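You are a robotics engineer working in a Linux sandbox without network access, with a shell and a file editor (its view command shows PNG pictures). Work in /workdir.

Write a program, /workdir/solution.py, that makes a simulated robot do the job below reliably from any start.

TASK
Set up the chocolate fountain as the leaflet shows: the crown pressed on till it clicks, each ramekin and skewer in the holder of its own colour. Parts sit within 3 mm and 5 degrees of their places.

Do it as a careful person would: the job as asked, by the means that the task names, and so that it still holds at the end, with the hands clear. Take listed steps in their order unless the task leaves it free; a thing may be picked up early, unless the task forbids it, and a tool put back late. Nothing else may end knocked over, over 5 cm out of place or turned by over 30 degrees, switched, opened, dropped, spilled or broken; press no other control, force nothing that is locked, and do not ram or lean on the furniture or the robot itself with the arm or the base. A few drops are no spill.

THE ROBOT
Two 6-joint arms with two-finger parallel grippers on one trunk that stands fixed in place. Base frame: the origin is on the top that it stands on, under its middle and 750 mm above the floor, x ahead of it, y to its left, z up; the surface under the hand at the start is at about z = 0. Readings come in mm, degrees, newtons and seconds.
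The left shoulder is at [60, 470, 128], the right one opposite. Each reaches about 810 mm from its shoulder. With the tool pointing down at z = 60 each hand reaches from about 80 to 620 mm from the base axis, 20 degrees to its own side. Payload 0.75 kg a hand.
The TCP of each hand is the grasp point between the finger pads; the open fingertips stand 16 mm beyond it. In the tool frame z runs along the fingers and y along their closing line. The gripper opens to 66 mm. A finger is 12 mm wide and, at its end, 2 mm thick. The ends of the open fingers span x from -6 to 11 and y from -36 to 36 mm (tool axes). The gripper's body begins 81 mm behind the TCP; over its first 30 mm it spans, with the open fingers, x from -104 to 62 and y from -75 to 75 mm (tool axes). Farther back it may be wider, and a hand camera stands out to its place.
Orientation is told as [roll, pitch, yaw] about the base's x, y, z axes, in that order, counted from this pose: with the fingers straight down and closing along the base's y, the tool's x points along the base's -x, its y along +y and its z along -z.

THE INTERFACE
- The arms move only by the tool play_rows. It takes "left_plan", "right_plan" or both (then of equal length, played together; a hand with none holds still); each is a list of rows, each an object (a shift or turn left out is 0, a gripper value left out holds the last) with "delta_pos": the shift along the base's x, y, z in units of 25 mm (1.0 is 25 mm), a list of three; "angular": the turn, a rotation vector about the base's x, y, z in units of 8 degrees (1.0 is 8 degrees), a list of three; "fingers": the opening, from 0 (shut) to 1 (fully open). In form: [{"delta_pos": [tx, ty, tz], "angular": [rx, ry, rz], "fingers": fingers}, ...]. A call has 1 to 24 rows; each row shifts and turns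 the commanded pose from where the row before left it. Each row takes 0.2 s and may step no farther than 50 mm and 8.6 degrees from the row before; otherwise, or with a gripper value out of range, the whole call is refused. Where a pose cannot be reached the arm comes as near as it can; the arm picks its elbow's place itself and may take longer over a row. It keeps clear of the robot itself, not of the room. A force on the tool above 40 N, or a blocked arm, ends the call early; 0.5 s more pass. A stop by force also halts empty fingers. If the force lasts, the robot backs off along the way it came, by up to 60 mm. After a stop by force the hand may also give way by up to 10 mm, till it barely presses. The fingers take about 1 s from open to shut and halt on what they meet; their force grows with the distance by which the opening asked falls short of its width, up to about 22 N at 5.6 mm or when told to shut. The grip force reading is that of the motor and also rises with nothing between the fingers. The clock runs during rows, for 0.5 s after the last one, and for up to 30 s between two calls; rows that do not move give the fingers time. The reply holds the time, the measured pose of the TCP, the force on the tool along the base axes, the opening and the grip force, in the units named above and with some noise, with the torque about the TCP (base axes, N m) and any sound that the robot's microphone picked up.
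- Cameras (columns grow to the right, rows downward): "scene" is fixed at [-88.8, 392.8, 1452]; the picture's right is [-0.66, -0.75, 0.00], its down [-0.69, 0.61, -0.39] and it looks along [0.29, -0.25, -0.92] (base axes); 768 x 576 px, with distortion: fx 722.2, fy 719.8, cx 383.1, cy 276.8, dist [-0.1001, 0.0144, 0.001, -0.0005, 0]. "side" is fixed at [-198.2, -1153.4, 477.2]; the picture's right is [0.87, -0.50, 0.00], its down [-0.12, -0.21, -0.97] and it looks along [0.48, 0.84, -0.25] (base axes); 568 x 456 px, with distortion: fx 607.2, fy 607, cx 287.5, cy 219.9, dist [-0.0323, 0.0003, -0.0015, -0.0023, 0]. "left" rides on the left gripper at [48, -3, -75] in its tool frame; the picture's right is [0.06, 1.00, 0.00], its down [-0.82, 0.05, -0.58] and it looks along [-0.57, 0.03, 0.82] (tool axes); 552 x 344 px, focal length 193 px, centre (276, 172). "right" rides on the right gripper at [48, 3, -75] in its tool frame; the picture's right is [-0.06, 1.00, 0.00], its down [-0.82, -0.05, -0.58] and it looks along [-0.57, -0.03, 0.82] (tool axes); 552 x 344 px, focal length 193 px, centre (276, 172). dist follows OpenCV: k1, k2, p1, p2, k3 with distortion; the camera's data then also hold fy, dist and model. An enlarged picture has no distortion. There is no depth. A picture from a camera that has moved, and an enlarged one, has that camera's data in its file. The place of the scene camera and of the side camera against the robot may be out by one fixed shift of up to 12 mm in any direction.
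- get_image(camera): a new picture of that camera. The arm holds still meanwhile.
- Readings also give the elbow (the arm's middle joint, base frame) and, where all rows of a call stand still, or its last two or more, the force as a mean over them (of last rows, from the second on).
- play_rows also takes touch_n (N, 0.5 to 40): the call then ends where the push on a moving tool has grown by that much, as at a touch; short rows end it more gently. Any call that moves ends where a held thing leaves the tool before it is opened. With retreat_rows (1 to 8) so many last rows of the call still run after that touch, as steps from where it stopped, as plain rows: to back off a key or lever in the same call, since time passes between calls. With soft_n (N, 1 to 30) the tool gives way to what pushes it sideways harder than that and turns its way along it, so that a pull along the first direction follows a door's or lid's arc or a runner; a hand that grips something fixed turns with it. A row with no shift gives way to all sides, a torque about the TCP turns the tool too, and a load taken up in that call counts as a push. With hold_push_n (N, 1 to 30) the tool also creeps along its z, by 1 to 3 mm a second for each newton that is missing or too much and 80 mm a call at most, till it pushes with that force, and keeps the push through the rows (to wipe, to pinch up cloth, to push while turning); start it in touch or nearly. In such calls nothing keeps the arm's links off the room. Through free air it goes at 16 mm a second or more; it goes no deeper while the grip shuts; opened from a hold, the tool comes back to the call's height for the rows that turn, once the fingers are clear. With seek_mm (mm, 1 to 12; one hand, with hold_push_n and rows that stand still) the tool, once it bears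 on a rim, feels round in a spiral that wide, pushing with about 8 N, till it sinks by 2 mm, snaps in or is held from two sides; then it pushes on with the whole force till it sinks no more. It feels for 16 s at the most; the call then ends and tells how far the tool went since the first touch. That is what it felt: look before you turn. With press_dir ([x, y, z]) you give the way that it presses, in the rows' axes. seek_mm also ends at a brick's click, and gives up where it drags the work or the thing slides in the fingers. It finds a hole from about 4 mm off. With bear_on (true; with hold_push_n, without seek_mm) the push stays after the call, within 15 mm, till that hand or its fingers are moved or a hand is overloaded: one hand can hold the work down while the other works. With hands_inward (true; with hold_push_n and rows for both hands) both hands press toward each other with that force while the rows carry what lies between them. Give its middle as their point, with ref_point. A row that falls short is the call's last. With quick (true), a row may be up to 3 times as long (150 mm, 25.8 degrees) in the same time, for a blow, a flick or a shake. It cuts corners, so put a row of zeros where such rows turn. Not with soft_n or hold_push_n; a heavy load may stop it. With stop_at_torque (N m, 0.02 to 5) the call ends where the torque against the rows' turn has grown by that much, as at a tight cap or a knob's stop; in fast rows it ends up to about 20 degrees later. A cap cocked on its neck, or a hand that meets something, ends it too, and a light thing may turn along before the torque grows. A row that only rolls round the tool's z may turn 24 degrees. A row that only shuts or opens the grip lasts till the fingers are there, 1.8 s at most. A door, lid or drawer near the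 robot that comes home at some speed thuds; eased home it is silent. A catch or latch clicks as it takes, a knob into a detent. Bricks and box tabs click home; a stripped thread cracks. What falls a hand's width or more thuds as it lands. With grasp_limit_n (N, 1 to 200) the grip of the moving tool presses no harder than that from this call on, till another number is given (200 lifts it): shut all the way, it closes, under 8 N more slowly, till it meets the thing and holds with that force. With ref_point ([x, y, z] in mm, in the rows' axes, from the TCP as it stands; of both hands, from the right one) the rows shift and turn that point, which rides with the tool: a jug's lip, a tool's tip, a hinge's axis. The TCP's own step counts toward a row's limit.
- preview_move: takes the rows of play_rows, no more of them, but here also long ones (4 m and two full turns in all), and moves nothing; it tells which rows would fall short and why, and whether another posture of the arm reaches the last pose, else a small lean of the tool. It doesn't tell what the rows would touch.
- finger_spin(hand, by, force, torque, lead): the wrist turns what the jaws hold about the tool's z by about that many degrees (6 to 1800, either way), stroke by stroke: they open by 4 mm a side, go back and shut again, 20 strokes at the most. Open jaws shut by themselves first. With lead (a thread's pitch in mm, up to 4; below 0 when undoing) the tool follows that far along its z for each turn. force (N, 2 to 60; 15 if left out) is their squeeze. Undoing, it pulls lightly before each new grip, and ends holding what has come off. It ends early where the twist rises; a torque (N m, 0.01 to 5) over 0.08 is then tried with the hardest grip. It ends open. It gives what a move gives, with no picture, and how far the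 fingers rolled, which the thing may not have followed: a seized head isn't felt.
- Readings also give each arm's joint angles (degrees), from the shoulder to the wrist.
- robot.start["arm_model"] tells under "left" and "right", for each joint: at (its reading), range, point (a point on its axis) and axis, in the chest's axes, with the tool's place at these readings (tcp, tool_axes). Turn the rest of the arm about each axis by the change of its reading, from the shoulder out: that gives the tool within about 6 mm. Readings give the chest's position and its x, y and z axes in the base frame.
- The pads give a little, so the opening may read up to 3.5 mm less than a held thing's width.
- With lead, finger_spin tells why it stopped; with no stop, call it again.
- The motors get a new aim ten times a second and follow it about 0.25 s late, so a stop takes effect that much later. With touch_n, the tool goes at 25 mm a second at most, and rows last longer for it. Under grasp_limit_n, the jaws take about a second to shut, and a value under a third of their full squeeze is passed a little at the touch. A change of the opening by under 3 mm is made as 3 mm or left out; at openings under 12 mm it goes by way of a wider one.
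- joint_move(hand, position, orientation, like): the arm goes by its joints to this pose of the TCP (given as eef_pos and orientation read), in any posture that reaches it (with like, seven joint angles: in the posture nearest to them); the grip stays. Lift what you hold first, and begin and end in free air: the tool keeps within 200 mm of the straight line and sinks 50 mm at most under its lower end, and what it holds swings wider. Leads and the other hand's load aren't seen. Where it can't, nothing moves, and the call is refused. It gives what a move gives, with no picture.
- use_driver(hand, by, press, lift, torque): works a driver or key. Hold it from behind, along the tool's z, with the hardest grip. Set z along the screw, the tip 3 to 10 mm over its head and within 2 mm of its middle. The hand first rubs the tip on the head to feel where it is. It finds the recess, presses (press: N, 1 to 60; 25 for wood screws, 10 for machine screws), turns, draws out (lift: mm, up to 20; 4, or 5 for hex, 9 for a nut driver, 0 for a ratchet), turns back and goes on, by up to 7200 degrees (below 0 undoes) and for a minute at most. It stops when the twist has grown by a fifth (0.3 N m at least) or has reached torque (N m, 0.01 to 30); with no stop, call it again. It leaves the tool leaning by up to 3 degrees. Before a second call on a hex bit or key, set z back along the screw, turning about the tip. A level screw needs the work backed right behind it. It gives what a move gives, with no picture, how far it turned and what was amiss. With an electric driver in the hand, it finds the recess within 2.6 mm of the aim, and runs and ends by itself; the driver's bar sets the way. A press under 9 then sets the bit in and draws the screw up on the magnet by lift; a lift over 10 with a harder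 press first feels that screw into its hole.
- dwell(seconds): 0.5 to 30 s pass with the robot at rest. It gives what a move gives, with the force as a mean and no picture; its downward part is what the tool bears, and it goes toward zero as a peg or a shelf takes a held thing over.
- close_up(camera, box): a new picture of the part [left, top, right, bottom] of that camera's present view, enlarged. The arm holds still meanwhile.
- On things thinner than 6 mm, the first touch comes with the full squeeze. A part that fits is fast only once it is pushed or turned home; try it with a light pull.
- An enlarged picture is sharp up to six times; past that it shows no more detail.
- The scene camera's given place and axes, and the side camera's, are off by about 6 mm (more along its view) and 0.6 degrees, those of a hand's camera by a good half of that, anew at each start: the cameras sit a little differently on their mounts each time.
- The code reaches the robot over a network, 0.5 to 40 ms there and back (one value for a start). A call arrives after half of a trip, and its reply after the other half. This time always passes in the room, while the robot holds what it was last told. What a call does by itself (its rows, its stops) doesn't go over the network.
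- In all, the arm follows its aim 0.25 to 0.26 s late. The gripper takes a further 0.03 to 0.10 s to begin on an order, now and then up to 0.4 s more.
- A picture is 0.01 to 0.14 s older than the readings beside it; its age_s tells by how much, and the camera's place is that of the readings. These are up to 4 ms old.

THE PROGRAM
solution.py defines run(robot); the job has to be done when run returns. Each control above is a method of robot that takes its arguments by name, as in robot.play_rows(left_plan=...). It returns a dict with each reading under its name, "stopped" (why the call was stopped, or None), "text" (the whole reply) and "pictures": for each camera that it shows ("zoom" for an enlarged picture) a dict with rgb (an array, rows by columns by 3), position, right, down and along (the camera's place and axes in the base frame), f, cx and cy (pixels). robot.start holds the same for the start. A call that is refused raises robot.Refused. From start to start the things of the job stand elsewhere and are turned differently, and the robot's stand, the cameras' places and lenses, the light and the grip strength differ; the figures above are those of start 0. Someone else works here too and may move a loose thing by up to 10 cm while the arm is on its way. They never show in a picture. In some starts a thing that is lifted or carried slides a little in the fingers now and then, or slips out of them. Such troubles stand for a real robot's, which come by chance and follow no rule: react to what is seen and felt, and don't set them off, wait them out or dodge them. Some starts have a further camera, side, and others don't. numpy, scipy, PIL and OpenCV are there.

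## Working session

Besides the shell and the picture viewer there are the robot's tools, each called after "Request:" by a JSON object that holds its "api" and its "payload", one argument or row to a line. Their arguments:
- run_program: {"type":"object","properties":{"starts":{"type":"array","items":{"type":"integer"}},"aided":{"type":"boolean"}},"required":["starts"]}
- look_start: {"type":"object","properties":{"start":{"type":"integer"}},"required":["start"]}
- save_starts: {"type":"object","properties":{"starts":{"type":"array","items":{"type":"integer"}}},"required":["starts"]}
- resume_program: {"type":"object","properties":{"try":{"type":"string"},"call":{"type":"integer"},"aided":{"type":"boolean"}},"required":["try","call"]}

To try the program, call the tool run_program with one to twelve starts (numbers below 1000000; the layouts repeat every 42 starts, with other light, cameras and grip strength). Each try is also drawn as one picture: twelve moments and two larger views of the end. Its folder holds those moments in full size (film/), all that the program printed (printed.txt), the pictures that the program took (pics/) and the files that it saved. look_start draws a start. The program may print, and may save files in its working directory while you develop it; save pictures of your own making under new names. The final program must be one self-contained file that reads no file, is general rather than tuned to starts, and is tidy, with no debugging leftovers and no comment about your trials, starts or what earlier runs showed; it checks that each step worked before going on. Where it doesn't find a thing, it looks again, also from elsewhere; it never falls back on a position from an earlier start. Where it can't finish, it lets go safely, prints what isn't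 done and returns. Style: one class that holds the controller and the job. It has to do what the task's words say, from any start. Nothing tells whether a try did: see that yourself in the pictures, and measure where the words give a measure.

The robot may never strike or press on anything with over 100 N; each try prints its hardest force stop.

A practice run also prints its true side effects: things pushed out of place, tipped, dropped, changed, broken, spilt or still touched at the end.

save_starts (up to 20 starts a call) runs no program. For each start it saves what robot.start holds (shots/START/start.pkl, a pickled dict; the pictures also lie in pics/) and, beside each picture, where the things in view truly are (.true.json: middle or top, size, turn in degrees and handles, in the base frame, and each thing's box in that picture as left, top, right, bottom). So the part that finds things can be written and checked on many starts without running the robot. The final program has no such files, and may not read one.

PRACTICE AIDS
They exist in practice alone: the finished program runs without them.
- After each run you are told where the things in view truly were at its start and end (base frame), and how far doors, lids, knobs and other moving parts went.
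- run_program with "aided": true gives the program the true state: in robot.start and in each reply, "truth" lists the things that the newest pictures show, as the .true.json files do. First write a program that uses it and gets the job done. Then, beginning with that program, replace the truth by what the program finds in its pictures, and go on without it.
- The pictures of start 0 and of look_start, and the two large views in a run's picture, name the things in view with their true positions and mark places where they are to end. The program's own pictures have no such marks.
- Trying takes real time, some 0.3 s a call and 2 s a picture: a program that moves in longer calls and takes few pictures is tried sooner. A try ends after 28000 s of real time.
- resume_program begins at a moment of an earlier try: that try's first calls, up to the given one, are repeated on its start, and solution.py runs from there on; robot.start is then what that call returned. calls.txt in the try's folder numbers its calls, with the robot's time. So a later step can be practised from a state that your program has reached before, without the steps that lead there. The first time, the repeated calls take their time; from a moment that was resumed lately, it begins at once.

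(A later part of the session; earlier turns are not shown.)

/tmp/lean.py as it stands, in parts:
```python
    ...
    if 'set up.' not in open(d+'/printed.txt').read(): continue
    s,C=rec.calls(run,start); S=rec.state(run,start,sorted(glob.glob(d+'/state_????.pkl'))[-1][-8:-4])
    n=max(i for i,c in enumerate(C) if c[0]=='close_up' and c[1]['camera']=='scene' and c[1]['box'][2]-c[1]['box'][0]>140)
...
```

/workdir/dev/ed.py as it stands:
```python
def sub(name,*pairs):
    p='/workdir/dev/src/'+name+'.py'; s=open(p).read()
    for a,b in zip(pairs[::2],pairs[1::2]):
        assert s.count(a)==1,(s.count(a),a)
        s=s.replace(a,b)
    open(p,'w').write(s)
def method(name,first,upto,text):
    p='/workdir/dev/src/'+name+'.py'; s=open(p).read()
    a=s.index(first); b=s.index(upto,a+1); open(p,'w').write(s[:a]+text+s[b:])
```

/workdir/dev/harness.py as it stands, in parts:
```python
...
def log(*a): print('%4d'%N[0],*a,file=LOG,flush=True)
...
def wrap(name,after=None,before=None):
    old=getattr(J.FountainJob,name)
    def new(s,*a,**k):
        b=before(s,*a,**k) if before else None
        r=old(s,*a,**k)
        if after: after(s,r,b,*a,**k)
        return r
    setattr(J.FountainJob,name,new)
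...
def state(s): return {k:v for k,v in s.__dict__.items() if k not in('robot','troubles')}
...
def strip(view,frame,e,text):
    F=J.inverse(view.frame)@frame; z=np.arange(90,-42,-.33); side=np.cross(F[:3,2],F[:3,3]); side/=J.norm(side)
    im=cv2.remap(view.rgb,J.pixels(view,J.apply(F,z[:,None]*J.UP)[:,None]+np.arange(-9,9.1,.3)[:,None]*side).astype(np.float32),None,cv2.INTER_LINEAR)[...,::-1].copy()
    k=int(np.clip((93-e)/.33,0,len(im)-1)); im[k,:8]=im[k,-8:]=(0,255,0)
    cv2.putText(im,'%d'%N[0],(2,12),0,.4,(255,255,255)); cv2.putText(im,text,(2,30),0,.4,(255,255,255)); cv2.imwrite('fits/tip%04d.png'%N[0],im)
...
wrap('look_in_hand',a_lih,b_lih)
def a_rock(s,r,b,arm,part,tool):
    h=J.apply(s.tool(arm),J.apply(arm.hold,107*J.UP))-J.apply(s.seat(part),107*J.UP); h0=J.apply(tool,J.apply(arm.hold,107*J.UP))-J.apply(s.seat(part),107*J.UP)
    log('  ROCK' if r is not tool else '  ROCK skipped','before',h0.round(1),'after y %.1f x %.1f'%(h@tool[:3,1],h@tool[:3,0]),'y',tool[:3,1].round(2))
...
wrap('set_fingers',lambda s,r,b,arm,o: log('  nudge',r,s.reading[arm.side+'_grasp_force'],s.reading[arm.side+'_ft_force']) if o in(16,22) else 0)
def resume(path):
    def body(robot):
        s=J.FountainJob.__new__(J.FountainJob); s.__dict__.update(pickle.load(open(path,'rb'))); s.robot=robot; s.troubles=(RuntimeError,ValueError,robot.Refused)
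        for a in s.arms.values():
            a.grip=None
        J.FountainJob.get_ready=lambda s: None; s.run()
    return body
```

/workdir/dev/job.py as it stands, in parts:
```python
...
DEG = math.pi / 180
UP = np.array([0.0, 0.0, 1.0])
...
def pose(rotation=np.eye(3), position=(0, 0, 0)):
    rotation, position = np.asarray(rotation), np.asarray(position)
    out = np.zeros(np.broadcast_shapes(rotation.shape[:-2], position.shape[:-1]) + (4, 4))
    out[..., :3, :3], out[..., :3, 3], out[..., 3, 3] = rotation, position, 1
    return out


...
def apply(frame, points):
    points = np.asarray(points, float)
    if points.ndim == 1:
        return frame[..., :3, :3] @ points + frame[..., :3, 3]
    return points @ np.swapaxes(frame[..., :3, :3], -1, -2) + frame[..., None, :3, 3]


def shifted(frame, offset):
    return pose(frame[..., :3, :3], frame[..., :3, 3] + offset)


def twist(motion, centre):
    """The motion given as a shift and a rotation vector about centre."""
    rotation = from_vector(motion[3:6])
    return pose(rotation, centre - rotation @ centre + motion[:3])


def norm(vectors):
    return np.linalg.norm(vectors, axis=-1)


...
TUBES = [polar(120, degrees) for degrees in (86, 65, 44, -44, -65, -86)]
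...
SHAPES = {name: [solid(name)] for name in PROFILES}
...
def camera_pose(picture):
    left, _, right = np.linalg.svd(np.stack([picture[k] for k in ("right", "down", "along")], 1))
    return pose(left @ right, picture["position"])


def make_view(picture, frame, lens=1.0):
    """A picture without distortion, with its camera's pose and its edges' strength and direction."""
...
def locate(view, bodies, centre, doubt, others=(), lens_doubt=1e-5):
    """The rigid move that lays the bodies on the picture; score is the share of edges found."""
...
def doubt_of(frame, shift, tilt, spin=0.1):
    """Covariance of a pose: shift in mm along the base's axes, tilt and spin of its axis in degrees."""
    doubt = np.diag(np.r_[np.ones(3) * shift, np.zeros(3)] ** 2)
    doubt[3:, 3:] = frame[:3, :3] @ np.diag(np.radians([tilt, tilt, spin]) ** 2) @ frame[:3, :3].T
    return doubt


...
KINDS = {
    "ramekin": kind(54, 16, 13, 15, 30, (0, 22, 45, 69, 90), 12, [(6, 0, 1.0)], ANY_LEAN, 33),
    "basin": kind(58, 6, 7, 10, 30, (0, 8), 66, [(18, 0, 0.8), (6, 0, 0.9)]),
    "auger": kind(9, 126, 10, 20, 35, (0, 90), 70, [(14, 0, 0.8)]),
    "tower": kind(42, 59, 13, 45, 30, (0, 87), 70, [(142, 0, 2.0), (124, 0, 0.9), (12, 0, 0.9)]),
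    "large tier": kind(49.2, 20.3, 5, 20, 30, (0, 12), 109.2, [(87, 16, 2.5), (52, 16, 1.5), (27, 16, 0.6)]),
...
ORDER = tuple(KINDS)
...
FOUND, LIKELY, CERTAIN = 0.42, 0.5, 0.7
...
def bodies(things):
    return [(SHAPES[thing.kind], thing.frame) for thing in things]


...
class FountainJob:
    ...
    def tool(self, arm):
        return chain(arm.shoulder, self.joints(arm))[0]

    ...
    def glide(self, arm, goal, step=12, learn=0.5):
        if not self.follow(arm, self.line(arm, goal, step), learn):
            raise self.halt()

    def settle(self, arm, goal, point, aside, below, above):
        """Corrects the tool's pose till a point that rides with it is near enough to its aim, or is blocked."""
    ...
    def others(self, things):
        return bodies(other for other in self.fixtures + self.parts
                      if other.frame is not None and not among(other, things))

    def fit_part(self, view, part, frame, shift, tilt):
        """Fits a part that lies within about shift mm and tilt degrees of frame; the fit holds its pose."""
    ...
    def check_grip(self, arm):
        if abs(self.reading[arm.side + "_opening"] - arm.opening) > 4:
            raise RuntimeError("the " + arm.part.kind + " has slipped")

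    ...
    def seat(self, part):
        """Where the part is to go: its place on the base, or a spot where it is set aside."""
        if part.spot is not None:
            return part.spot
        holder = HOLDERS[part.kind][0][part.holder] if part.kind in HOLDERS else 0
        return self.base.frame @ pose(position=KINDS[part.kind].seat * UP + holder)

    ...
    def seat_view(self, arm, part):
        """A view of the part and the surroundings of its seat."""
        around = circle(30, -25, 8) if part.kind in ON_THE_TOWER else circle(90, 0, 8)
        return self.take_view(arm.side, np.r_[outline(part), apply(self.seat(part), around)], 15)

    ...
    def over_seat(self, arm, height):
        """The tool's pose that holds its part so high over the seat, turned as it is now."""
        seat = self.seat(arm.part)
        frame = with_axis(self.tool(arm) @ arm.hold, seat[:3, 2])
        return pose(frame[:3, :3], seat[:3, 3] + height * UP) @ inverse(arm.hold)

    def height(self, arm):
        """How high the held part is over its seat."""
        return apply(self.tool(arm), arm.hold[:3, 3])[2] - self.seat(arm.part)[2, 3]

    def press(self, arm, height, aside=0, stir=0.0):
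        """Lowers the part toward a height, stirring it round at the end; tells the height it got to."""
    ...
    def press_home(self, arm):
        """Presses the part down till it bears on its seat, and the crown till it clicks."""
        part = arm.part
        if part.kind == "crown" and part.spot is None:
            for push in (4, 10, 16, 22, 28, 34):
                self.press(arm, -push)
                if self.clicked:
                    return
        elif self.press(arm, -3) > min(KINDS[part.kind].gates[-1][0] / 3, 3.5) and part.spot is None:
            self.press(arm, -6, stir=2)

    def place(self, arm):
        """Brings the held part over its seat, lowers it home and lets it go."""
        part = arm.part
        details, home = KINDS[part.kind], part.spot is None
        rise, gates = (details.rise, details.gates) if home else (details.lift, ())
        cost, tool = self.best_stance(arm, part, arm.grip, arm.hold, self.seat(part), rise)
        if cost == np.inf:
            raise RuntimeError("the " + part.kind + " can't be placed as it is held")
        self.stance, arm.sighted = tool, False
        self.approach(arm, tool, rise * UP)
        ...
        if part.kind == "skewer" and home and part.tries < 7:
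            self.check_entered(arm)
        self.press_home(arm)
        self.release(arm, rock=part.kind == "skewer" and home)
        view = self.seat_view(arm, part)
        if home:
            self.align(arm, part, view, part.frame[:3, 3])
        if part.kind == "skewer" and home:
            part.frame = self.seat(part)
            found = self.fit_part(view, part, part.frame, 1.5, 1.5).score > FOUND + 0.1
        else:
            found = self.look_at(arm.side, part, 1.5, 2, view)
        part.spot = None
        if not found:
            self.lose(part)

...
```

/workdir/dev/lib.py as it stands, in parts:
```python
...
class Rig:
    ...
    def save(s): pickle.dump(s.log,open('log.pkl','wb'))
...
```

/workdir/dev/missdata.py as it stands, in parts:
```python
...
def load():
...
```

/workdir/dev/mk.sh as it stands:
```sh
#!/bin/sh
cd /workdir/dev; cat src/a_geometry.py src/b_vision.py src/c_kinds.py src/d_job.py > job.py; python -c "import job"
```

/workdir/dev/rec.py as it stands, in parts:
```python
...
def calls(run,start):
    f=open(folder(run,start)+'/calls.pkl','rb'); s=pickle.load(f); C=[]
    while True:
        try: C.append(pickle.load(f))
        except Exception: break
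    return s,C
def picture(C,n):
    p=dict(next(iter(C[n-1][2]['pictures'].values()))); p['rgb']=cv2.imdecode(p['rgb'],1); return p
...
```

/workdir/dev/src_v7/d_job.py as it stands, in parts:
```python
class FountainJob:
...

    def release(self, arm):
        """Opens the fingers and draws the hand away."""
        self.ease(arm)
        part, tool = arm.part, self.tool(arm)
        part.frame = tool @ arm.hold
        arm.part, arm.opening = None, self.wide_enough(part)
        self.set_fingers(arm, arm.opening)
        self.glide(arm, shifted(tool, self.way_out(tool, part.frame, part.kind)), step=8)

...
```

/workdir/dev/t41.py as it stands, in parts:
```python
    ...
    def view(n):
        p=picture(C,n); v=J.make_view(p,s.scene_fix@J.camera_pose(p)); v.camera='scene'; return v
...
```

```bash
cd /workdir/dev && grep -n "ROCK\|nudge\|fit place\|TROUBLE\|STOP" ../runs/045_start161/log.txt; grep -B7 "ROCK" ../runs/045_start161/log.txt | grep settle;  sed -i "s/glob.glob(d+'\/state_????.pkl')/glob.glob(d+'\/state_????.pkl')/" /tmp/lean.py; python /tmp/lean.py 45
```

```text
28:  33   nudge 21.8 0.2 [3.3, 3.2, 0.2]
30:  35   nudge 15.8 0.6 [0.9, 1.6, 0.1]
31:  36   nudge 21.8 0.0 [-0.1, 0.0, -1.4]
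33:  39   nudge 15.8 0.1 [14.1, 12.5, 1.7]
34:  39   ROCK before [ 0.2  1.1 -0.6] after y 4.7 x -0.2 y [-0.77  0.63 -0.01]
36:  42    fit place right skewer 0.80 n81 [486.5 -59.9  23.8] t1.5 moved [-2.6 -1.  -0.2] 1.5deg
72:  91   nudge 21.8 0.0 [1.6, -1.2, 0.2]
74:  94   nudge 15.8 0.3 [-3.8, 2.7, -3.0]
75:  95   nudge 21.8 0.0 [-5.0, 4.7, -3.9]
77:  98   nudge 15.8 0.1 [11.4, -8.8, 2.3]
78:  98   ROCK before [-0.3 -0.2 -1.4] after y -4.5 x 1.7 y [ 0.64  0.77 -0.  ]
80: 101    fit place left skewer 0.72 n71 [484.  109.1  23.7] t1.0 moved [-3.1  1.2 -0.3] 1.0deg
105: 129   nudge 21.8 0.1 [3.9, 2.0, 2.7]
107: 131   nudge 15.8 0.0 [7.9, 6.6, 3.5]
108: 132   nudge 21.8 0.1 [0.0, 1.0, -0.1]
110: 136   nudge 15.8 0.2 [-0.2, -0.2, -5.6]
111: 136   ROCK before [ 0.2  0.5 -0.6] after y -5.1 x 0.4 y [-0.65  0.76 -0.  ]
113: 139    fit place right skewer 0.83 n75 [453.8 -83.1  23. ] t4.6 moved [-0.2 -3.  -1.2] 4.6deg
149: 187   nudge 21.8 0.1 [-1.5, 0.9, 1.0]
151: 194   nudge 15.8 0.4 [2.0, -3.2, -2.1]
152: 195   nudge 21.8 0.1 [1.8, -2.7, -1.8]
154: 197   nudge 15.8 0.0 [-2.4, 3.7, -4.0]
155: 197   ROCK before [ 0.3 -0.7 -1.4] after y -4.6 x 3.3 y [ 0.63  0.77 -0.  ]
157: 200    fit place left skewer 0.84 n73 [452.3 130.9  21.9] t4.2 moved [-2.1  0.4 -2.3] 4.2deg
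182: 230   nudge 21.8 0.1 [4.3, 4.7, 2.0]
184: 233   nudge 15.8 0.2 [7.1, 6.9, 0.1]
185: 234   nudge 21.8 0.2 [-4.7, -5.6, -2.2]
187: 236   nudge 15.8 0.1 [-10.1, -10.2, -4.0]
188: 236   ROCK before [0.3 0.6 0.2] after y -4.7 x -0.5 y [-0.76  0.65 -0.01]
190: 239    fit place right skewer 0.72 n84 [410.7 -94.9  25.2] t2.3 moved [3.5 1.  1.2] 2.3deg
227: 285   nudge 22.4 0.1 [3.3, -4.0, 2.6]
229: 288   nudge 16.5 0.2 [6.6, -6.2, -1.8]
230: 289   nudge 22.4 0.0 [8.3, -7.7, -0.5]
232: 294   nudge 16.5 0.1 [-4.9, 5.6, -3.7]
233: 294   ROCK before [ 0.5 -0.5 -1.7] after y -4.8 x -0.4 y [ 0.65  0.76 -0.  ]
235: 297    fit place left skewer 0.87 n74 [409.1 141.9  22.7] t3.2 moved [-0.7  1.5 -1.4] 3.2deg
  34   settle 1 [0.1 0.3 1.2]
  38   settle 2 [-0.  -0.   0.9]
  93   settle 2 [-0.2 -0.2 -0.1]
  97   settle 2 [0.2 0.2 0.3]
 130   settle 1 [0.3 0.1 0. ]
 135   settle 3 [ 0.3 -0.4 -1.2]
 193   settle 6 [-0.2 -0.6 -1.4]
 196   settle 1 [-0.   0.4 -1.2]
 232   settle 2 [ 0.5 -0.3  0.2]
 235   settle 1 [-0.3 -0.4  0.6]
 287   settle 2 [-0.3 -0.2 -0.9]
 293   settle 4 [0.3 0.  1.6]
45 161 0.69 [2.5 3.8 3.7 3.6 3.9 3. ]
6 [2.61, 3.15, 3.66, 3.76, 3.85, 3.88, 3.92] 0.8333333333333334
```

```bash
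cd /workdir && ls shots | head -3; ls shots/$(ls shots | head -1)/pics; python - <<'E'
import json,glob
f=sorted(glob.glob('/workdir/shots/*/pics/*scene.true.json'))[0]; d=json.load(open(f))
print(f); print(json.dumps(d)[:200])
for t in (d if isinstance(d,list) else d.get('things',d)):
    print(json.dumps(t)[:400])
E
cd dev; python /tmp/lean.py 42 43 41 40 | tail -1
```

```text
0
1
10
000_left.json
000_left.png
000_left.true.json
000_right.json
000_right.png
000_right.true.json
000_scene.json
000_scene.png
000_scene.true.json
000_side.json
000_side.png
000_side.true.json
/workdir/shots/0/pics/000_scene.true.json
{"time_s": 0.0, "things": [{"name": "fountain base", "centre": [397.0, 71.0, 54.0], "size": [276.0, 276.0, 84.0], "yaw": -90.0, "tilt": 0, "foot_top_z": [12.0, 96.0], "box": [278, 228, 408, 352]}, {"n
{"name": "fountain base", "centre": [397.0, 71.0, 54.0], "size": [276.0, 276.0, 84.0], "yaw": -90.0, "tilt": 0, "foot_top_z": [12.0, 96.0], "box": [278, 228, 408, 352]}
{"name": "fountain basin", "centre": [456.0, 308.0, 32.0], "size": [152.0, 152.0, 40.0], "yaw": -90.0, "tilt": 0, "foot_top_z": [12.0, 52.0], "box": [197, 299, 273, 372]}
{"name": "auger", "centre": [497.0, 443.0, 95.0], "size": [21.0, 21.0, 142.0], "yaw": -90.0, "tilt": 0, "foot_top_z": [24.0, 166.0], "box": [150, 341, 177, 369]}
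{"name": "fountain tower", "centre": [410.0, -129.0, 77.0], "size": [48.0, 48.0, 130.0], "yaw": -90.0, "tilt": 0, "foot_top_z": [12.0, 142.0], "box": [403, 197, 421, 213]}
{"name": "large tier", "centre": [332.0, 472.0, 27.0], "size": [114.0, 111.0, 29.0], "yaw": 159.0, "tilt": 0, "foot_top_z": [12.0, 41.0], "box": [180, 407, 238, 465]}
{"name": "medium tier", "centre": [295.0, 308.0, 25.0], "size": [90.0, 88.0, 26.0], "yaw": -147.0, "tilt": 0, "foot_top_z": [12.0, 38.0], "box": [264, 375, 304, 419]}
{"name": "small tier", "centre": [410.0, -217.0, 24.0], "size": [68.0, 66.0, 24.0], "yaw": -90.0, "tilt": 0, "foot_top_z": [12.0, 36.0], "box": [423, 195, 454, 222]}
{"name": "strawberry ramekin", "centre": [318.0, -124.0, 34.0], "size": [54.0, 54.0, 43.0], "yaw": -90.0, "tilt": 0, "foot_top_z": [12.0, 55.0], "box": [424, 244, 450, 271]}
{"name": "sponge ramekin", "centre": [226.0, -287.0, 28.0], "size": [54.0, 54.0, 43.0], "yaw": 33.0, "tilt": 22, "foot_top_z": [-6.0, 62.0], "box": [506, 230, 534, 256]}
{"name": "marshmallow ramekin", "centre": [318.0, -300.0, 34.0], "size": [54.0, 54.0, 43.0], "yaw": -90.0, "tilt": 0, "foot_top_z": [12.0, 55.0], "box": [483, 197, 508, 224]}
{"name": "dipping skewer", "centre": [505.0, -143.0, 88.0], "size": [12.0, 12.0, 128.0], "yaw": -90.0, "tilt": 2, "foot_top_z": [24.0, 152.0], "box": [383, 165, 389, 191]}
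{"name": "dipping skewer", "centre": [502.0, -302.0, 88.0], "size": [12.0, 12.0, 128.0], "yaw": -90.0, "tilt": 2, "foot_top_z": [24.0, 152.0], "box": [438, 125, 447, 152]}
{"name": "dipping skewer", "centre": [502.0, -224.0, 88.0], "size": [12.0, 12.0, 128.0], "yaw": -90.0, "tilt": 2, "foot_top_z": [24.0, 152.0], "box": [413, 145, 421, 171]}
{"name": "dipping skewer", "centre": [505.0, -108.0, 88.0], "size": [12.0, 12.0, 128.0], "yaw": -90.0, "tilt": 2, "foot_top_z": [24.0, 152.0], "box": [372, 173, 378, 192]}
{"name": "dipping skewer", "centre": [506.0, -262.0, 88.0], "size": [12.0, 12.0, 128.0], "yaw": -90.0, "tilt": 2, "foot_top_z": [24.0, 152.0], "box": [424, 133, 430, 162]}
{"name": "dipping skewer", "centre": [505.0, -186.0, 88.0], "size": [12.0, 12.0, 128.0], "yaw": -90.0, "tilt": 2, "foot_top_z": [24.0, 152.0], "box": [399, 152, 405, 182]}
132 [0.96, 1.71, 2.39, 2.86, 3.23, 3.41, 6.65] 0.20454545454545456
```

View /workdir/start0/pics/000_scene.png

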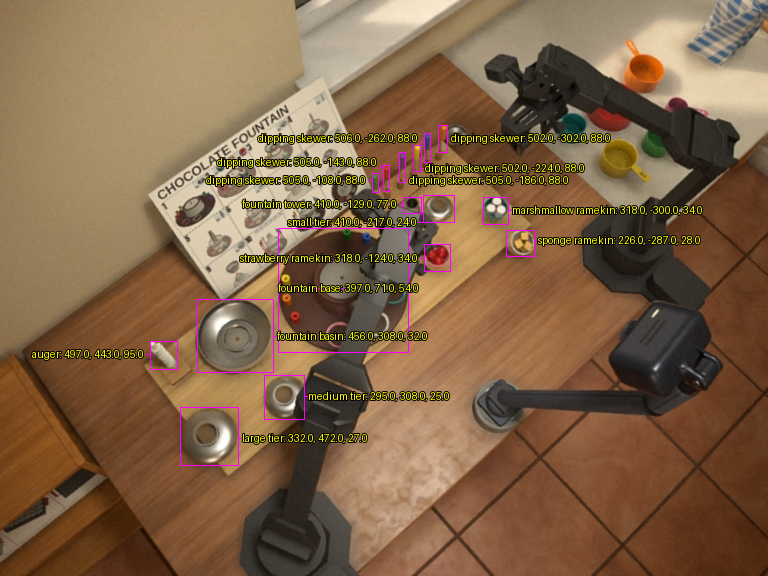

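View /workdir/dev/m.png

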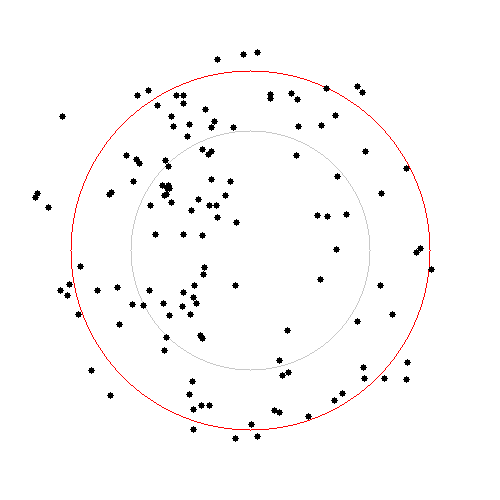

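```bash
cd /workdir/dev && sed -n 275,346p src/d_job.py; sed -n 497,517p src/d_job.py; sed -n 766,828p src/d_job.py; grep -n "^def locate" -A48 src/b_vision.py; grep -n "^def doubt_of" -A14 src/b_vision.py;  grep -n "^def twist" -A8 src/a_geometry.py
```

```text
    # ------------------------------------------------------------ looking

    def take_view(self, camera, points, margin):
        """A view from the scene or a hand camera, enlarged to the points and a margin round them."""
        arm = self.arms.get(camera)
        whole = arm.picture if arm else self.overview
        size = np.array(whole["rgb"].shape[1::-1])
        frame = self.tool(arm) @ arm.mount if arm else self.scene_fix @ camera_pose(whole)
        local = apply(inverse(frame), np.reshape(points, (-1, 3)))
        depth = np.maximum(local[:, 2:], 30)
        flat = local[:, :2] / depth
        if whole.get("dist") is not None:
            flat = flat * (1 + whole["dist"][0] * (flat ** 2).sum(1, keepdims=True))
        low, high = (np.clip((whole["cx"], whole["cy"]) + whole["f"] * corner, 0, size)
                     for corner in ((flat - margin / depth).min(0), (flat + margin / depth).max(0)))
        reach = np.clip(((high - low) / size).max(), 1 / 6, 1) * size / 2
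        centre = np.clip((low + high) / 2, reach, size - reach)
        box = np.clip(np.r_[centre - reach, centre + reach], 0, np.r_[size, size])
        picture = self.robot.close_up(camera=camera, box=box.tolist())["pictures"]["zoom"]
        if arm:
            told = self.read_joints(camera, camera_pose(picture) @ inverse(arm.told_mount))
            view = make_view(picture, chain(arm.shoulder, told + arm.offsets)[0] @ arm.mount, arm.lens)
            view.told = told
            self.mask_fingers(arm, view)
        else:
            view = make_view(picture, self.scene_fix @ camera_pose(picture))
            self.mask_arms(view)
        view.camera = camera
        return view

    def mask_fingers(self, arm, view):
        inner = self.reading[arm.side + "_opening"] / 2
        for side in (-1, 1):
            sections = [[(x, side * y, z + 1) for x in (low - 1, high + 1) for y in (inner - 0.3, inner + thick + 3)]
                        for z, low, high, thick in FINGER[:-1]]
            for first, second in zip(sections, sections[1:]):
                cover(view, apply(inverse(arm.mount), first + second))

    def mask_arms(self, view):
        for arm in self.arms.values():
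            centres, radii = self.spheres(arm, self.joints(arm), arm.opening)
            local = apply(inverse(view.frame), centres)
            radii = radii + np.where(radii < LINK_RADIUS, 8, 32)
            for (x, y), radius in zip(pixels(view, local), radii * view.focal / local[:, 2]):
                cv2.circle(view.mask, (int(x), int(y)), int(radius), 1, -1)

    def others(self, things):
        return bodies(other for other in self.fixtures + self.parts
                      if other.frame is not None and not among(other, things))

    def fit_part(self, view, part, frame, shift, tilt):
        """Fits a part that lies within about shift mm and tilt degrees of frame; the fit holds its pose."""
        fits, threaded = [], part.kind == "auger"
        pivot = next((apply(self.tool(arm), PADS) for arm in self.arms.values() if arm.part is part),
                     middle(part.kind, frame))
        for spin in np.arange(6 if threaded else 1) * np.pi / 3:
            guess = frame @ pose(turn(2, spin))
            fits.append(locate(view, [(SHAPES[part.kind], guess)], pivot,
                               doubt_of(guess, shift, tilt, 25 if threaded else 0.1), self.others([part])))
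            fits[-1].frame, fits[-1].view, fits[-1].kind = fits[-1].move @ guess, view, part.kind
        return max(fits, key=lambda fit: fit.merit)

    def look_at(self, camera, part, shift, tilt, view=None, least=FOUND):
        """Finds a part again near where it should be.  False if it doesn't show there."""
        view = view or self.take_view(camera, outline(part), 10 + 3 * shift)
        fit = self.fit_part(view, part, part.frame, shift, tilt)
        if fit.score < least + 0.15:
            wider = self.fit_part(view, part, part.frame, 2.5 * shift, 3 * tilt)
            fit = wider if wider.score > fit.score + 0.12 else fit
        if fit.score >= least:
            part.frame, part.trust = fit.frame, max(part.trust, fit.evidence)
        return fit.score >= least
        errors(least_squares(errors, np.zeros(len(spread)), loss="soft_l1", f_scale=2, max_nfev=12).x)

    def register_scene(self):
        """Corrects the scene camera's pose so that it shows the base where the hands found it."""
        self.park_both()
        centre = self.base.frame[:3, 3]
        view = self.take_view("scene", centre, 170)
        lever = np.eye(6)
        lever[:3, 3:] = np.cross(np.eye(3), centre - view.frame[:3, 3]).T
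        fit = locate(view, bodies([self.base]), centre, lever @ np.diag([7.0] * 3 + [0.5 * DEG] * 3) ** 2 @ lever.T)
        if fit.score < FOUND:
            raise RuntimeError("the base is not where the hands saw it")
        self.scene_fix = inverse(fit.move) @ self.scene_fix
        seen = fit.move @ self.base.frame
        for name, (places, points) in HOLDERS.items():
            self.holder_colours[name] = np.array([colour_at(view, apply(seen, at + points), [(SHAPES["base"], seen)])
                                                  for at in places])

    # ------------------------------------------------------------ finding the parts

    @staticmethod
        self.parts.sort(key=lambda part: (ORDER.index(part.kind), 0 if part.holder is None else -self.seat(part)[0, 3]))

    def glance(self):
        """Looks over the whole table, checks loose parts where it has changed, and keeps the view for later."""
        self.park_both()
        view = self.take_view("scene", WORKSPACE, CELL)
        self.last_glance = Record(**{name: getattr(view, name)
                                     for name in ("frame", "focal", "centre", "size", "rgb", "mask")})
        self.review([part for part in self.parts if part.backdrop and part.frame is not None and not part.placed
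                     and self.newness(part, part.frame) > 0.3])
        for part in self.parts:
            if part.frame is not None and part.last_seen is None:
                part.backdrop = Record(view=self.last_glance, place=part.frame)

    def find_again(self, part):
        """Seeks a part that is not where it was: there first, then where the table has changed, then all over."""
        if part.backdrop and self.newness(part, part.backdrop.place) < 0.3:
            part.backdrop = None
        guesses = [(part.last_seen, 5, 8)] if part.last_seen is not None else []
        if part.kind not in HOLDERS or part.holder is not None:
            guesses.append((self.seat(part), (3, 3, 5), 6))
        if part.kind == "skewer":
            guesses += [(socket, 1.5, 2) for socket in self.sockets if self.is_free(part, socket)]
        self.accept([part], [self.look_closer("scene", part, *guess) for guess in guesses], 0.62)
        if not (part.frame is not None or part.backdrop and self.search_spots([part], "scene", self.novelties(part))
                or any(self.search([part], tiles) for tiles in self.looks(WORKSPACE, 45))):
            part.refuted.clear()
            raise RuntimeError("the " + part.kind + " can't be found")
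        self.match_colours()

    @staticmethod
    def lose(part):
        if part.frame is not None:
            part.last_seen, part.frame, part.placed = part.frame, None, False

    def review(self, parts):
        """Checks with the scene camera that parts in plain sight are where they should be."""
        def is_missing(fit):
            return len(fit.edges.points) >= 30 and fit.score < FOUND

        parts = [part for part in parts if part.frame is not None and not among(part, self.held())]
        if parts:
            view = self.take_view("scene", np.concatenate([outline(part) for part in parts]), 15)
            for part in parts:
                shift = 1.2 if part.placed and part.kind != "skewer" else 2.5
                if (is_missing(self.fit_part(view, part, part.frame, shift, shift))
                        and is_missing(self.look_closer("scene", part, part.frame, shift, shift))):
                    self.lose(part)

    def review_base(self):
        """Follows the base, and what stands on it, if the scene camera shows that it has moved."""
        placed, frame = [part for part in self.parts if part.placed], self.base.frame
        view = self.take_view("scene", frame[:3, 3], 170)
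        fit = locate(view, bodies([self.base]), frame[:3, 3], doubt_of(frame, (3, 3, 0.1), 0.02, 1.5),
                     self.others([self.base]))
        move = fit.move
        if fit.score < FOUND - 0.1 and len(fit.edges.points) > 100:
            found = self.find_base()
            move = pose(turn(2, math.atan2(found[1, 0], found[0, 0])), (*found[:2, 3], BOARD_TOP)) @ inverse(frame)
        if norm(apply(move @ frame, circle(120, 0, 4)) - apply(frame, circle(120, 0, 4))).max() > 1.5:
            for thing in [self.base] + placed:
                thing.frame = move @ thing.frame

251:def locate(view, bodies, centre, doubt, others=(), lens_doubt=1e-5):
252-    """The rigid move that lays the bodies on the picture; score is the share of edges found."""
253-    prior = np.diag(np.r_[np.zeros(6), lens_doubt ** -2])
254-    prior[:6, :6] = inverse(doubt)
255-    edges = visible_edges(view, bodies, others, gap=9, most=200)
256-    starts = coarse_motions(view, edges, centre, doubt) if len(edges.points) >= 10 else [np.zeros(6)]
257-    return max((refine(view, bodies, others, centre, prior, start) for start in starts), key=lambda fit: fit.merit)
258-
259-
260-def doubt_of(frame, shift, tilt, spin=0.1):
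261-    """Covariance of a pose: shift in mm along the base's axes, tilt and spin of its axis in degrees."""
262-    doubt = np.diag(np.r_[np.ones(3) * shift, np.zeros(3)] ** 2)
263-    doubt[3:, 3:] = frame[:3, :3] @ np.diag(np.radians([tilt, tilt, spin]) ** 2) @ frame[:3, :3].T
264-    return doubt
265-
266-
267-def scan(view, shape, frames, half, step, count=3):
268-    """Slides the shape in each of the poses over a square; gives the best scores and poses for each."""
269-    ticks = np.arange(-half, half + step / 2, step)
270-    grid = np.array([(x, y, 0) for x in ticks for y in ticks], float)
271-    slides, found = (grid @ view.frame[:3, :3]).astype(np.float32), []
272-    for frame in frames:
273-        edges = visible_edges(view, [(shape, frame)], gap=6, most=80 if len(shape) == 1 else 200, cropped=False)
274-        if len(edges.points) >= 12:
275-            spread = max(2, round(0.55 * step * view.focal / edges.points[:, 2].mean()))
276-            scores = edge_support(view, edges, edges.points.astype(np.float32) + slides[:, None], spread)
277-            found += [(scores[k], shifted(frame, grid[k])) for k in peaks(grid, scores, count, 30)]
278-    return found
279-
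280-
281-def odd_spots(plans):
282-    """Oddness and place of spots with rare colours; each plan is a view, a grid 2 mm fine and its free points."""
283-    counts, sorted_plans, found = np.zeros((48, 48, 48)), [], []
284-    for view, grid, free in plans:
285-        where = pixels(view, apply(inverse(view.frame), grid)).astype(np.float32)
286-        covered = cv2.remap(view.mask, where, None, cv2.INTER_NEAREST, borderValue=1) | ~free
287-        logs = np.log(cv2.remap(cv2.GaussianBlur(view.rgb, (0, 0), 1.5), where, None, cv2.INTER_LINEAR) + 12.0)
288-        cells = np.clip(logs @ [[20, 0, 1.3], [-20, 14, 1.3], [0, -14, 1.3]] + (24, 24, 0), 0, 47).astype(int)
289-        free = cv2.dilate(covered, np.ones((5, 5))) == 0
290-        np.add.at(counts, tuple(cells[free].T), 1)
291-        sorted_plans.append((grid, free, cells))
292-    shares = gaussian_filter(counts, 0.8) / max(counts.sum(), 1)
293-    for grid, free, cells in sorted_plans:
294-        oddness = cv2.GaussianBlur(free / (1 + (shares[tuple(np.moveaxis(cells, -1, 0))] / 0.0008) ** 2), (0, 0), 6)
295-        summits = (oddness == cv2.dilate(oddness, np.ones((15, 15)))) & (oddness > 0.1)
296-        found += [(oddness[i, j], grid[i, j]) for i, j in np.argwhere(summits[12:-12, 12:-12]) + 12]
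297-    places, strengths = (np.array([spot[k] for spot in found]) for k in (1, 0))
298-    return [found[k] for k in peaks(places, strengths, 14, 30)]
299-
260:def doubt_of(frame, shift, tilt, spin=0.1):
261-    """Covariance of a pose: shift in mm along the base's axes, tilt and spin of its axis in degrees."""
262-    doubt = np.diag(np.r_[np.ones(3) * shift, np.zeros(3)] ** 2)
263-    doubt[3:, 3:] = frame[:3, :3] @ np.diag(np.radians([tilt, tilt, spin]) ** 2) @ frame[:3, :3].T
264-    return doubt
265-
266-
267-def scan(view, shape, frames, half, step, count=3):
268-    """Slides the shape in each of the poses over a square; gives the best scores and poses for each."""
269-    ticks = np.arange(-half, half + step / 2, step)
270-    grid = np.array([(x, y, 0) for x in ticks for y in ticks], float)
271-    slides, found = (grid @ view.frame[:3, :3]).astype(np.float32), []
272-    for frame in frames:
273-        edges = visible_edges(view, [(shape, frame)], gap=6, most=80 if len(shape) == 1 else 200, cropped=False)
274-        if len(edges.points) >= 12:
68:def twist(motion, centre):
69-    """The motion given as a shift and a rotation vector about centre."""
70-    rotation = from_vector(motion[3:6])
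71-    return pose(rotation, centre - rotation @ centre + motion[:3])
72-
73-
74-def norm(vectors):
75-    return np.linalg.norm(vectors, axis=-1)
76-
```

```bash
cd /workdir/dev && cp src_v7/* src/ && ./mk.sh && cat > /tmp/lean2.py <<'E'
import sys; sys.path.insert(0,'/workdir/dev')
import glob,pickle,re,numpy as np, job as J, rec
from job import *
np.set_printoptions(precision=1,suppress=True,linewidth=200)
D=[]
for run in map(int,sys.argv[1:]):
  for d in sorted(glob.glob('/workdir/runs/%03d_start*'%run)):
    start=int(d.split('start')[1])
    if 'set up.' not in open(d+'/printed.txt').read(): continue
    s,C=rec.calls(run,start); S=rec.state(run,start,sorted(glob.glob(d+'/state_????.pkl'))[-1][-8:-4])
    n=max(i for i,c in enumerate(C) if c[0]=='close_up' and c[1]['camera']=='scene' and c[1]['box'][2]-c[1]['box'][0]>140)
    p=rec.picture(C,n+1); view=make_view(p,S.scene_fix@camera_pose(p)); B=S.base.frame
    sk=[(SHAPES['skewer'],B@pose(position=t+12*UP)) for t in TUBES]
    stack=[(SHAPES[k],B@pose(position=KINDS[k].seat*UP)) for k in ORDER[1:8]]
    f=locate(view,[(SHAPES['base'],B)],B[:3,3],doubt_of(B,(1,1,.3),.03,.5),stack+sk); B=f.move@B
    fin=[]
    for t in TUBES:
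        F=B@pose(position=t+12*UP)
        g=locate(view,[(SHAPES['skewer'],F)],apply(F,15*UP),doubt_of(F,(.1,.1,.1),2.5),stack+[(SHAPES['base'],B)])
        fin.append((apply(g.move@F,128*UP)-apply(F,128*UP))[:2] if g.score>.5 else np.full(2,np.nan))
    seen=set()
    for line in open(d+'/log.txt'):
        if 'DONE skewer' in line:
            tag='%04d'%int(line.split()[0])
            try: T=rec.state(run,start,tag)
            except Exception: continue
            part=[q for q in T.parts if q.kind=='skewer' and q.placed and q.holder not in seen][0]; seen.add(part.holder)
            arm=T.arms[C[int(tag)-1][1]['camera']]
            T.robot.close_up=lambda **k: {'pictures':{'zoom':rec.picture(C,int(tag))}}
            v=T.seat_view(arm,part); F=T.seat(part); out=[]
            g=locate(v,[(SHAPES['skewer'],F)],apply(F,15*UP),doubt_of(F,(.1,.1,.1),2.5),T.others([part]))
            a=(apply(g.move@F,128*UP)-apply(F,128*UP))[:2]
            f=locate(v,bodies([T.base]),F[:3,3],doubt_of(F,1,.4,.5),T.others([T.base])); F2=f.move@F
            g2=locate(v,[(SHAPES['skewer'],F2)],apply(F2,15*UP),doubt_of(F2,(.1,.1,.1),2.5),T.others([part]))
            b=(apply(g2.move@F2,128*UP)-apply(F2,128*UP))[:2]
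            y=T.tool(arm)[:2,1]; Rm=np.array([[y[1],-y[0]],y]); Rm[0]*=np.sign(Rm[0]@T.tool(arm)[:2,0])
            print(run,start,arm.side[0],part.holder,'scene',Rm@fin[part.holder],'%.1f'%norm(fin[part.holder]),'hand',Rm@a,'%.1f'%norm(a),'%.2f'%g.score,'hand2',Rm@b,'%.1f'%norm(b),'%.2f'%g2.score,flush=True)
            D.append((*(Rm@fin[part.holder]),*(Rm@a),*(Rm@b)))
D=np.array(D); np.save('/tmp/lean2.npy',D)
for k in(2,4): e=D[:,k:k+2]-D[:,:2]; print(np.nanmedian(e,0),1.48*np.nanmedian(abs(e-np.nanmedian(e,0)),0))
E
python /tmp/lean2.py 45 43 42
```

```text
45 161 r 3 scene [8.  2.2] 8.3 hand [4.7 2.8] 5.5 0.76 hand2 [4.9 2.6] 5.5 0.76
45 161 l 2 scene [ 8.2 -2.5] 8.6 hand [ 7.9 -2.1] 8.2 0.76 hand2 [ 8.4 -2. ] 8.6 0.76
45 161 r 4 scene [ 7.9 -4.4] 9.0 hand [ 7.5 -4.4] 8.7 0.81 hand2 [ 7.9 -4.7] 9.2 0.81
45 161 l 1 scene [ 8.5 -2. ] 8.7 hand [ 8.4 -2. ] 8.6 0.77 hand2 [ 9.  -1.8] 9.2 0.77
45 161 r 5 scene [-5.6 -4.1] 6.9 hand [-5.8 -4.1] 7.1 0.69 hand2 [-5.8 -4.2] 7.2 0.70
43 159 l 2 scene [4.7 0.6] 4.7 hand [6.3 2.4] 6.7 0.67 hand2 [6.7 2.6] 7.1 0.66
43 159 r 3 scene [ 1.4 -3.1] 3.4 hand [ 1.9 -2.8] 3.4 0.74 hand2 [ 2.5 -3.2] 4.1 0.67
43 159 l 1 scene [ 3.8 -0.5] 3.8 hand [ 4.6 -0.2] 4.6 0.52 hand2 [ 4.9 -0.4] 4.9 0.52
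43 159 r 4 scene [-9.7  7.7] 12.4 hand [ 8.7 -0.9] 8.7 0.65 hand2 [ 8.2 -0.8] 8.2 0.65
43 159 l 0 scene [ 4.  -0.2] 4.0 hand [4.4 0. ] 4.4 0.58 hand2 [ 5.1 -0. ] 5.1 0.56
43 160 r 3 scene [7.6 1.7] 7.8 hand [7.5 1.1] 7.5 0.74 hand2 [7.9 0.8] 7.9 0.73
43 160 l 2 scene [2.7 0.2] 2.7 hand [3.2 0.6] 3.2 0.69 hand2 [3.7 0.6] 3.7 0.72
43 160 r 4 scene [2.7 1.4] 3.0 hand [2.4 1.1] 2.7 0.68 hand2 [3.  1.1] 3.2 0.71
43 160 l 1 scene [4.1 2.6] 4.9 hand [4.7 2.3] 5.2 0.68 hand2 [5.2 2.4] 5.7 0.70
43 160 r 5 scene [-3.1 -5.6] 6.4 hand [-2.5 -6.3] 6.8 0.65 hand2 [-2.6 -5.9] 6.5 0.66
43 161 r 3 scene [1.7 5.5] 5.8 hand [1.5 4.8] 5.0 0.80 hand2 [1.8 4.7] 5.0 0.77
43 161 l 2 scene [ 7.6 -3.7] 8.5 hand [ 7.4 -2.7] 7.9 0.79 hand2 [ 7.9 -2.7] 8.4 0.80
43 161 r 4 scene [-4.9  3.2] 5.8 hand [-4.6  2.9] 5.5 0.71 hand2 [-4.2  2.7] 5.0 0.71
43 161 l 1 scene [3.6 1.8] 4.0 hand [3.4 2.4] 4.2 0.73 hand2 [4.  2.5] 4.7 0.72
43 161 r 5 scene [-3.4 -2. ] 4.0 hand [-3.7 -2.3] 4.3 0.69 hand2 [-3.7 -2.2] 4.3 0.71
43 195 r 3 scene [4.6 0.3] 4.7 hand [4.2 0.3] 4.2 0.80 hand2 [4.6 0.3] 4.6 0.78
43 195 l 2 scene [-7.8 -0. ] 7.8 hand [-6.4  0.3] 6.4 0.64 hand2 [-6.   0.3] 6.0 0.65
43 195 r 4 scene [6.6 3.5] 7.5 hand [6.7 2.8] 7.3 0.79 hand2 [7.  3.4] 7.7 0.80
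43 195 l 1 scene [-4.7  2.2] 5.2 hand [-4.2  2.2] 4.7 0.72 hand2 [-3.7  2.3] 4.3 0.71
43 195 r 5 scene [-0.4  1.1] 1.1 hand [0.3 0.3] 0.4 0.70 hand2 [0.3 0.3] 0.4 0.68
43 231 r 3 scene [ 5.1 -4.3] 6.7 hand [ 4.9 -4.1] 6.4 0.75 hand2 [ 5.2 -4.1] 6.7 0.72
43 231 l 2 scene [ -4.8 -14.5] 15.3 hand [-5.   4.9] 7.0 0.70 hand2 [-4.5  5. ] 6.7 0.69
43 231 r 4 scene [0.9 3.8] 4.0 hand [-6.2 -1.3] 6.3 0.66 hand2 [-5.5 -1.8] 5.8 0.66
43 231 l 1 scene [5.6 1.9] 5.9 hand [5.  2.4] 5.6 0.69 hand2 [5.3 2.6] 5.9 0.70
43 231 r 5 scene [-3.2  3.5] 4.8 hand [ 6.3 -0.1] 6.3 0.59 hand2 [6.2 0. ] 6.2 0.58
43 239 l 2 scene [ 5.4 -0.3] 5.4 hand [ 5.5 -0.1] 5.5 0.76 hand2 [5.8 0.2] 5.8 0.77
43 239 r 3 scene [ 6.7 -2.8] 7.2 hand [ 5.9 -2.6] 6.5 0.76 hand2 [ 6.1 -2.5] 6.6 0.77
43 239 l 1 scene [7.2 1.7] 7.4 hand [7.5 1.8] 7.7 0.79 hand2 [8.1 1.9] 8.3 0.81
43 239 r 4 scene [ 1.  -6.5] 6.6 hand [ 0.6 -6.5] 6.5 0.78 hand2 [ 1.4 -6.6] 6.7 0.80
43 239 l 0 scene [3.9 1.8] 4.3 hand [4.7 1.6] 5.0 0.73 hand2 [4.6 2.3] 5.2 0.74
42 153 r 3 scene [3.9 1.3] 4.1 hand [2.3 0.8] 2.4 0.78 hand2 [2.4 0.3] 2.4 0.78
42 153 l 2 scene [ 2.7 -0.3] 2.7 hand [ 2.9 -0.4] 3.0 0.79 hand2 [ 3.1 -0.2] 3.1 0.78
42 153 r 4 scene [2.5 0.3] 2.5 hand [3.9 0. ] 3.9 0.74 hand2 [ 4.  -0.1] 4.0 0.77
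42 153 l 1 scene [4.5 0.4] 4.5 hand [4.1 0.5] 4.2 0.82 hand2 [4.6 0.7] 4.6 0.80
42 153 r 5 scene [-7.4  0.6] 7.4 hand [-5.8  0.5] 5.8 0.69 hand2 [-6.5  0.5] 6.5 0.70
42 155 l 2 scene [ 3.2 -1.9] 3.7 hand [ 3.8 -1.7] 4.1 0.70 hand2 [ 3.8 -1.3] 4.1 0.73
42 155 r 3 scene [-5.4  1. ] 5.5 hand [-4.9  1. ] 5.0 0.75 hand2 [-4.3  0.8] 4.3 0.74
42 155 l 1 scene [4.2 3. ] 5.1 hand [5.3 2.7] 5.9 0.73 hand2 [5.3 3.3] 6.2 0.74
42 155 r 4 scene [-5.7 -1. ] 5.8 hand [-5.4 -0.9] 5.5 0.73 hand2 [-4.9 -1.4] 5.1 0.72
42 155 l 0 scene [1.6 4.8] 5.1 hand [3.3 4.5] 5.6 0.77 hand2 [3.4 5.1] 6.1 0.78
42 157 r 3 scene [ 5.4 -4.7] 7.2 hand [ 5.8 -4.3] 7.2 0.74 hand2 [ 5.9 -4.7] 7.5 0.75
42 157 l 2 scene [2.9 1.1] 3.1 hand [ 3.  -0.3] 3.1 0.75 hand2 [ 3.2 -0.1] 3.2 0.74
42 157 r 4 scene [0.7 1.8] 1.9 hand [1.8 1.7] 2.5 0.61 hand2 [1.9 1.7] 2.5 0.62
42 157 l 1 scene [ 4.  -1.2] 4.2 hand [ 4.2 -1.6] 4.5 0.69 hand2 [ 4.5 -1.2] 4.7 0.66
42 157 r 5 scene [-3.9  1. ] 4.0 hand [-2.6  0.6] 2.6 0.67 hand2 [-3.1  0.8] 3.2 0.67
42 158 l 2 scene [ 7.  -3.7] 7.9 hand [ 6.6 -2.8] 7.2 0.71 hand2 [ 7.  -2.8] 7.6 0.69
42 158 r 3 scene [ 6.1 -2.3] 6.5 hand [ 6.5 -1.1] 6.6 0.80 hand2 [ 7.  -1.1] 7.1 0.78
42 158 l 1 scene [ 1.9 -5.5] 5.8 hand [ 2.4 -5.1] 5.6 0.59 hand2 [ 2.7 -5. ] 5.7 0.59
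42 158 r 4 scene [3.3 0.6] 3.4 hand [3.  0.3] 3.0 0.69 hand2 [3.6 0.1] 3.6 0.69
42 158 l 0 scene [ 2.7 -5.4] 6.1 hand [ 3.4 -5.1] 6.1 0.66 hand2 [ 3.  -5.1] 5.9 0.66
42 189 r 3 scene [4.5 2.2] 5.0 hand [3.9 1.8] 4.3 0.72 hand2 [4.2 1.5] 4.5 0.69
42 189 l 2 scene [6.9 2.1] 7.3 hand [7.2 2.7] 7.7 0.66 hand2 [7.4 3. ] 7.9 0.66
42 189 r 4 scene [4.4 3. ] 5.3 hand [3.7 2.6] 4.6 0.66 hand2 [4.4 2.4] 5.0 0.69
42 189 l 1 scene [4.6 1.8] 4.9 hand [5.8 2.2] 6.3 0.69 hand2 [6.  2.6] 6.6 0.72
42 189 r 5 scene [-2.1  4.9] 5.3 hand [-2.2  4.3] 4.8 0.57 hand2 [-2.3  4.6] 5.1 0.56
42 197 l 2 scene [1.8 0.1] 1.8 hand [2.4 0.1] 2.4 0.65 hand2 [3.  0.3] 3.0 0.63
42 197 r 3 scene [7.4 1.7] 7.6 hand [7.7 1.8] 7.9 0.68 hand2 [7.8 1.6] 8.0 0.67
42 197 l 1 scene [ 3.5 -0.5] 3.5 hand [4.1 0.2] 4.1 0.68 hand2 [ 4.6 -0.1] 4.6 0.68
42 197 r 4 scene [ 1.9 -6.3] 6.6 hand [ 2.7 -5.9] 6.5 0.66 hand2 [ 3.1 -5.7] 6.5 0.66
42 197 l 0 scene [-5.8  1.5] 6.0 hand [-4.3  1.2] 4.4 0.66 hand2 [-4.7  1.2] 4.9 0.67
[0.3 0. ] [0.7 0.5]
[0.5 0.1] [0.7 0.5]
```

```bash
cd /workdir/dev && cat > /tmp/e1.py <<'E'
import sys; sys.path.insert(0,'/workdir/dev')
from ed import *
sub('d_job', '''                if self.clicked:
                    return
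        elif self.press(arm, -3) >''','''                if self.clicked:
                    return
        elif part.kind == "skewer" and part.spot is None and self.prop(arm) < 3.5:
            return
        elif self.press(arm, -3) >''',
'''    def place(self, arm):
''','''    def prop(self, arm):
        """Sets a skewer down leaning on its holder's mouth, which puts its tip in the middle; tells its height.

        With its tip against the wall, it would come to lean twice as far.
        """
        tilt, shift, sign = VARIANT
        upright, seat = self.over_seat(arm, 0), self.seat(arm.part)
        side = sign * np.cross(upright[:3, 1], UP)
        leaning = twist(np.r_[shift * side, tilt * DEG * np.cross(UP, side)], seat[:3, 3]) @ upright
        self.settle(arm, shifted(leaning, 4 * UP), apply(arm.hold, 110 * UP), 0.5, 1.5, 2)
        self.glide(arm, shifted(leaning, -2 * UP), step=3, learn=0)
        self.check_grip(arm)
        return self.height(arm)

    def place(self, arm):
''',
'''            part.frame = self.seat(part)
            found = self.fit_part(view, part, part.frame, 1.5, 1.5).score > FOUND + 0.1
''','''            found = self.look_in_holder(view, part)
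''',
'''    def release(self, arm):
''','''    def look_in_holder(self, view, part):
        """Measures how a skewer leans in its holder.  False if it doesn't show there."""
        seat = self.seat(part)
        fit = locate(view, [(SHAPES[part.kind], seat)], apply(seat, 15 * UP), doubt_of(seat, 0.1, 2.5),
                     self.others([part]))
        part.frame = fit.move @ seat if fit.score > FOUND else seat
        return self.fit_part(view, part, seat, 1.5, 1.5).score > FOUND + 0.1

    def release(self, arm):
''')
E
python /tmp/e1.py; ./mk.sh; python - <<'E'
s=open('harness.py').read()
i=s.index('def a_rock'); j=s.index('def resume')
s=s[:i]+'''def handle(s,arm,part):
    T=s.tool(arm); h=J.apply(T,J.apply(arm.hold,110*J.UP))-J.apply(s.seat(part),110*J.UP); return np.array([h@np.cross(T[:3,1],J.UP),h@T[:3,1],h[2]]).round(1)
def b_prop(s,arm):
    if VARIANTS: J.VARIANT=VARIANTS[0]; VARIANTS.append(VARIANTS.pop(0))
    return handle(s,arm,arm.part)
VARIANTS=[]
wrap('prop',lambda s,r,b,arm: log('  PROP',getattr(J,'VARIANT',''),b,handle(s,arm,arm.part),'F',s.reading[arm.side+'_ft_force']),b_prop)
wrap('ease',lambda s,r,b,arm: log('  eased',handle(s,arm,arm.part)) if arm.part and arm.part.kind=='skewer' else 0)
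wrap('set_fingers',lambda s,r,b,arm,o: log('  opened',handle(s,arm,b)) if b and o else 0,lambda s,arm,o: sys._getframe(2).f_locals.get('part') if sys._getframe(2).f_code.co_name=='release' and sys._getframe(2).f_locals['part'].kind=='skewer' else None)
def a_lean(s,r,b,view,part):
    T=s.tool(s.arms[view.camera]); h=J.apply(part.frame,128*J.UP)-J.apply(s.seat(part),128*J.UP)
    log('  LEAN',r,np.array([h@np.cross(T[:3,1],J.UP),h@T[:3,1]]).round(1),'%.1f'%J.norm(h[:2]))
wrap('look_in_holder',a_lean)
'''+s[j:]
open('harness.py','w').write(s)
E
cat > ../solution.py <<'E'
import os; os.environ['OPENBLAS_NUM_THREADS']='1'
import sys; sys.path.insert(0,'/workdir/dev')
import harness
harness.VARIANTS+=[(1.3,.9,1),(1.3,.9,-1),(0,3.3,1),(0,3.3,-1),(.7,2,1),(.7,2,-1)]
def run(robot): harness.run(robot, harness.resume(open('/workdir/dev/resume.txt').read().strip()))
E
```

```text
(no output)
```

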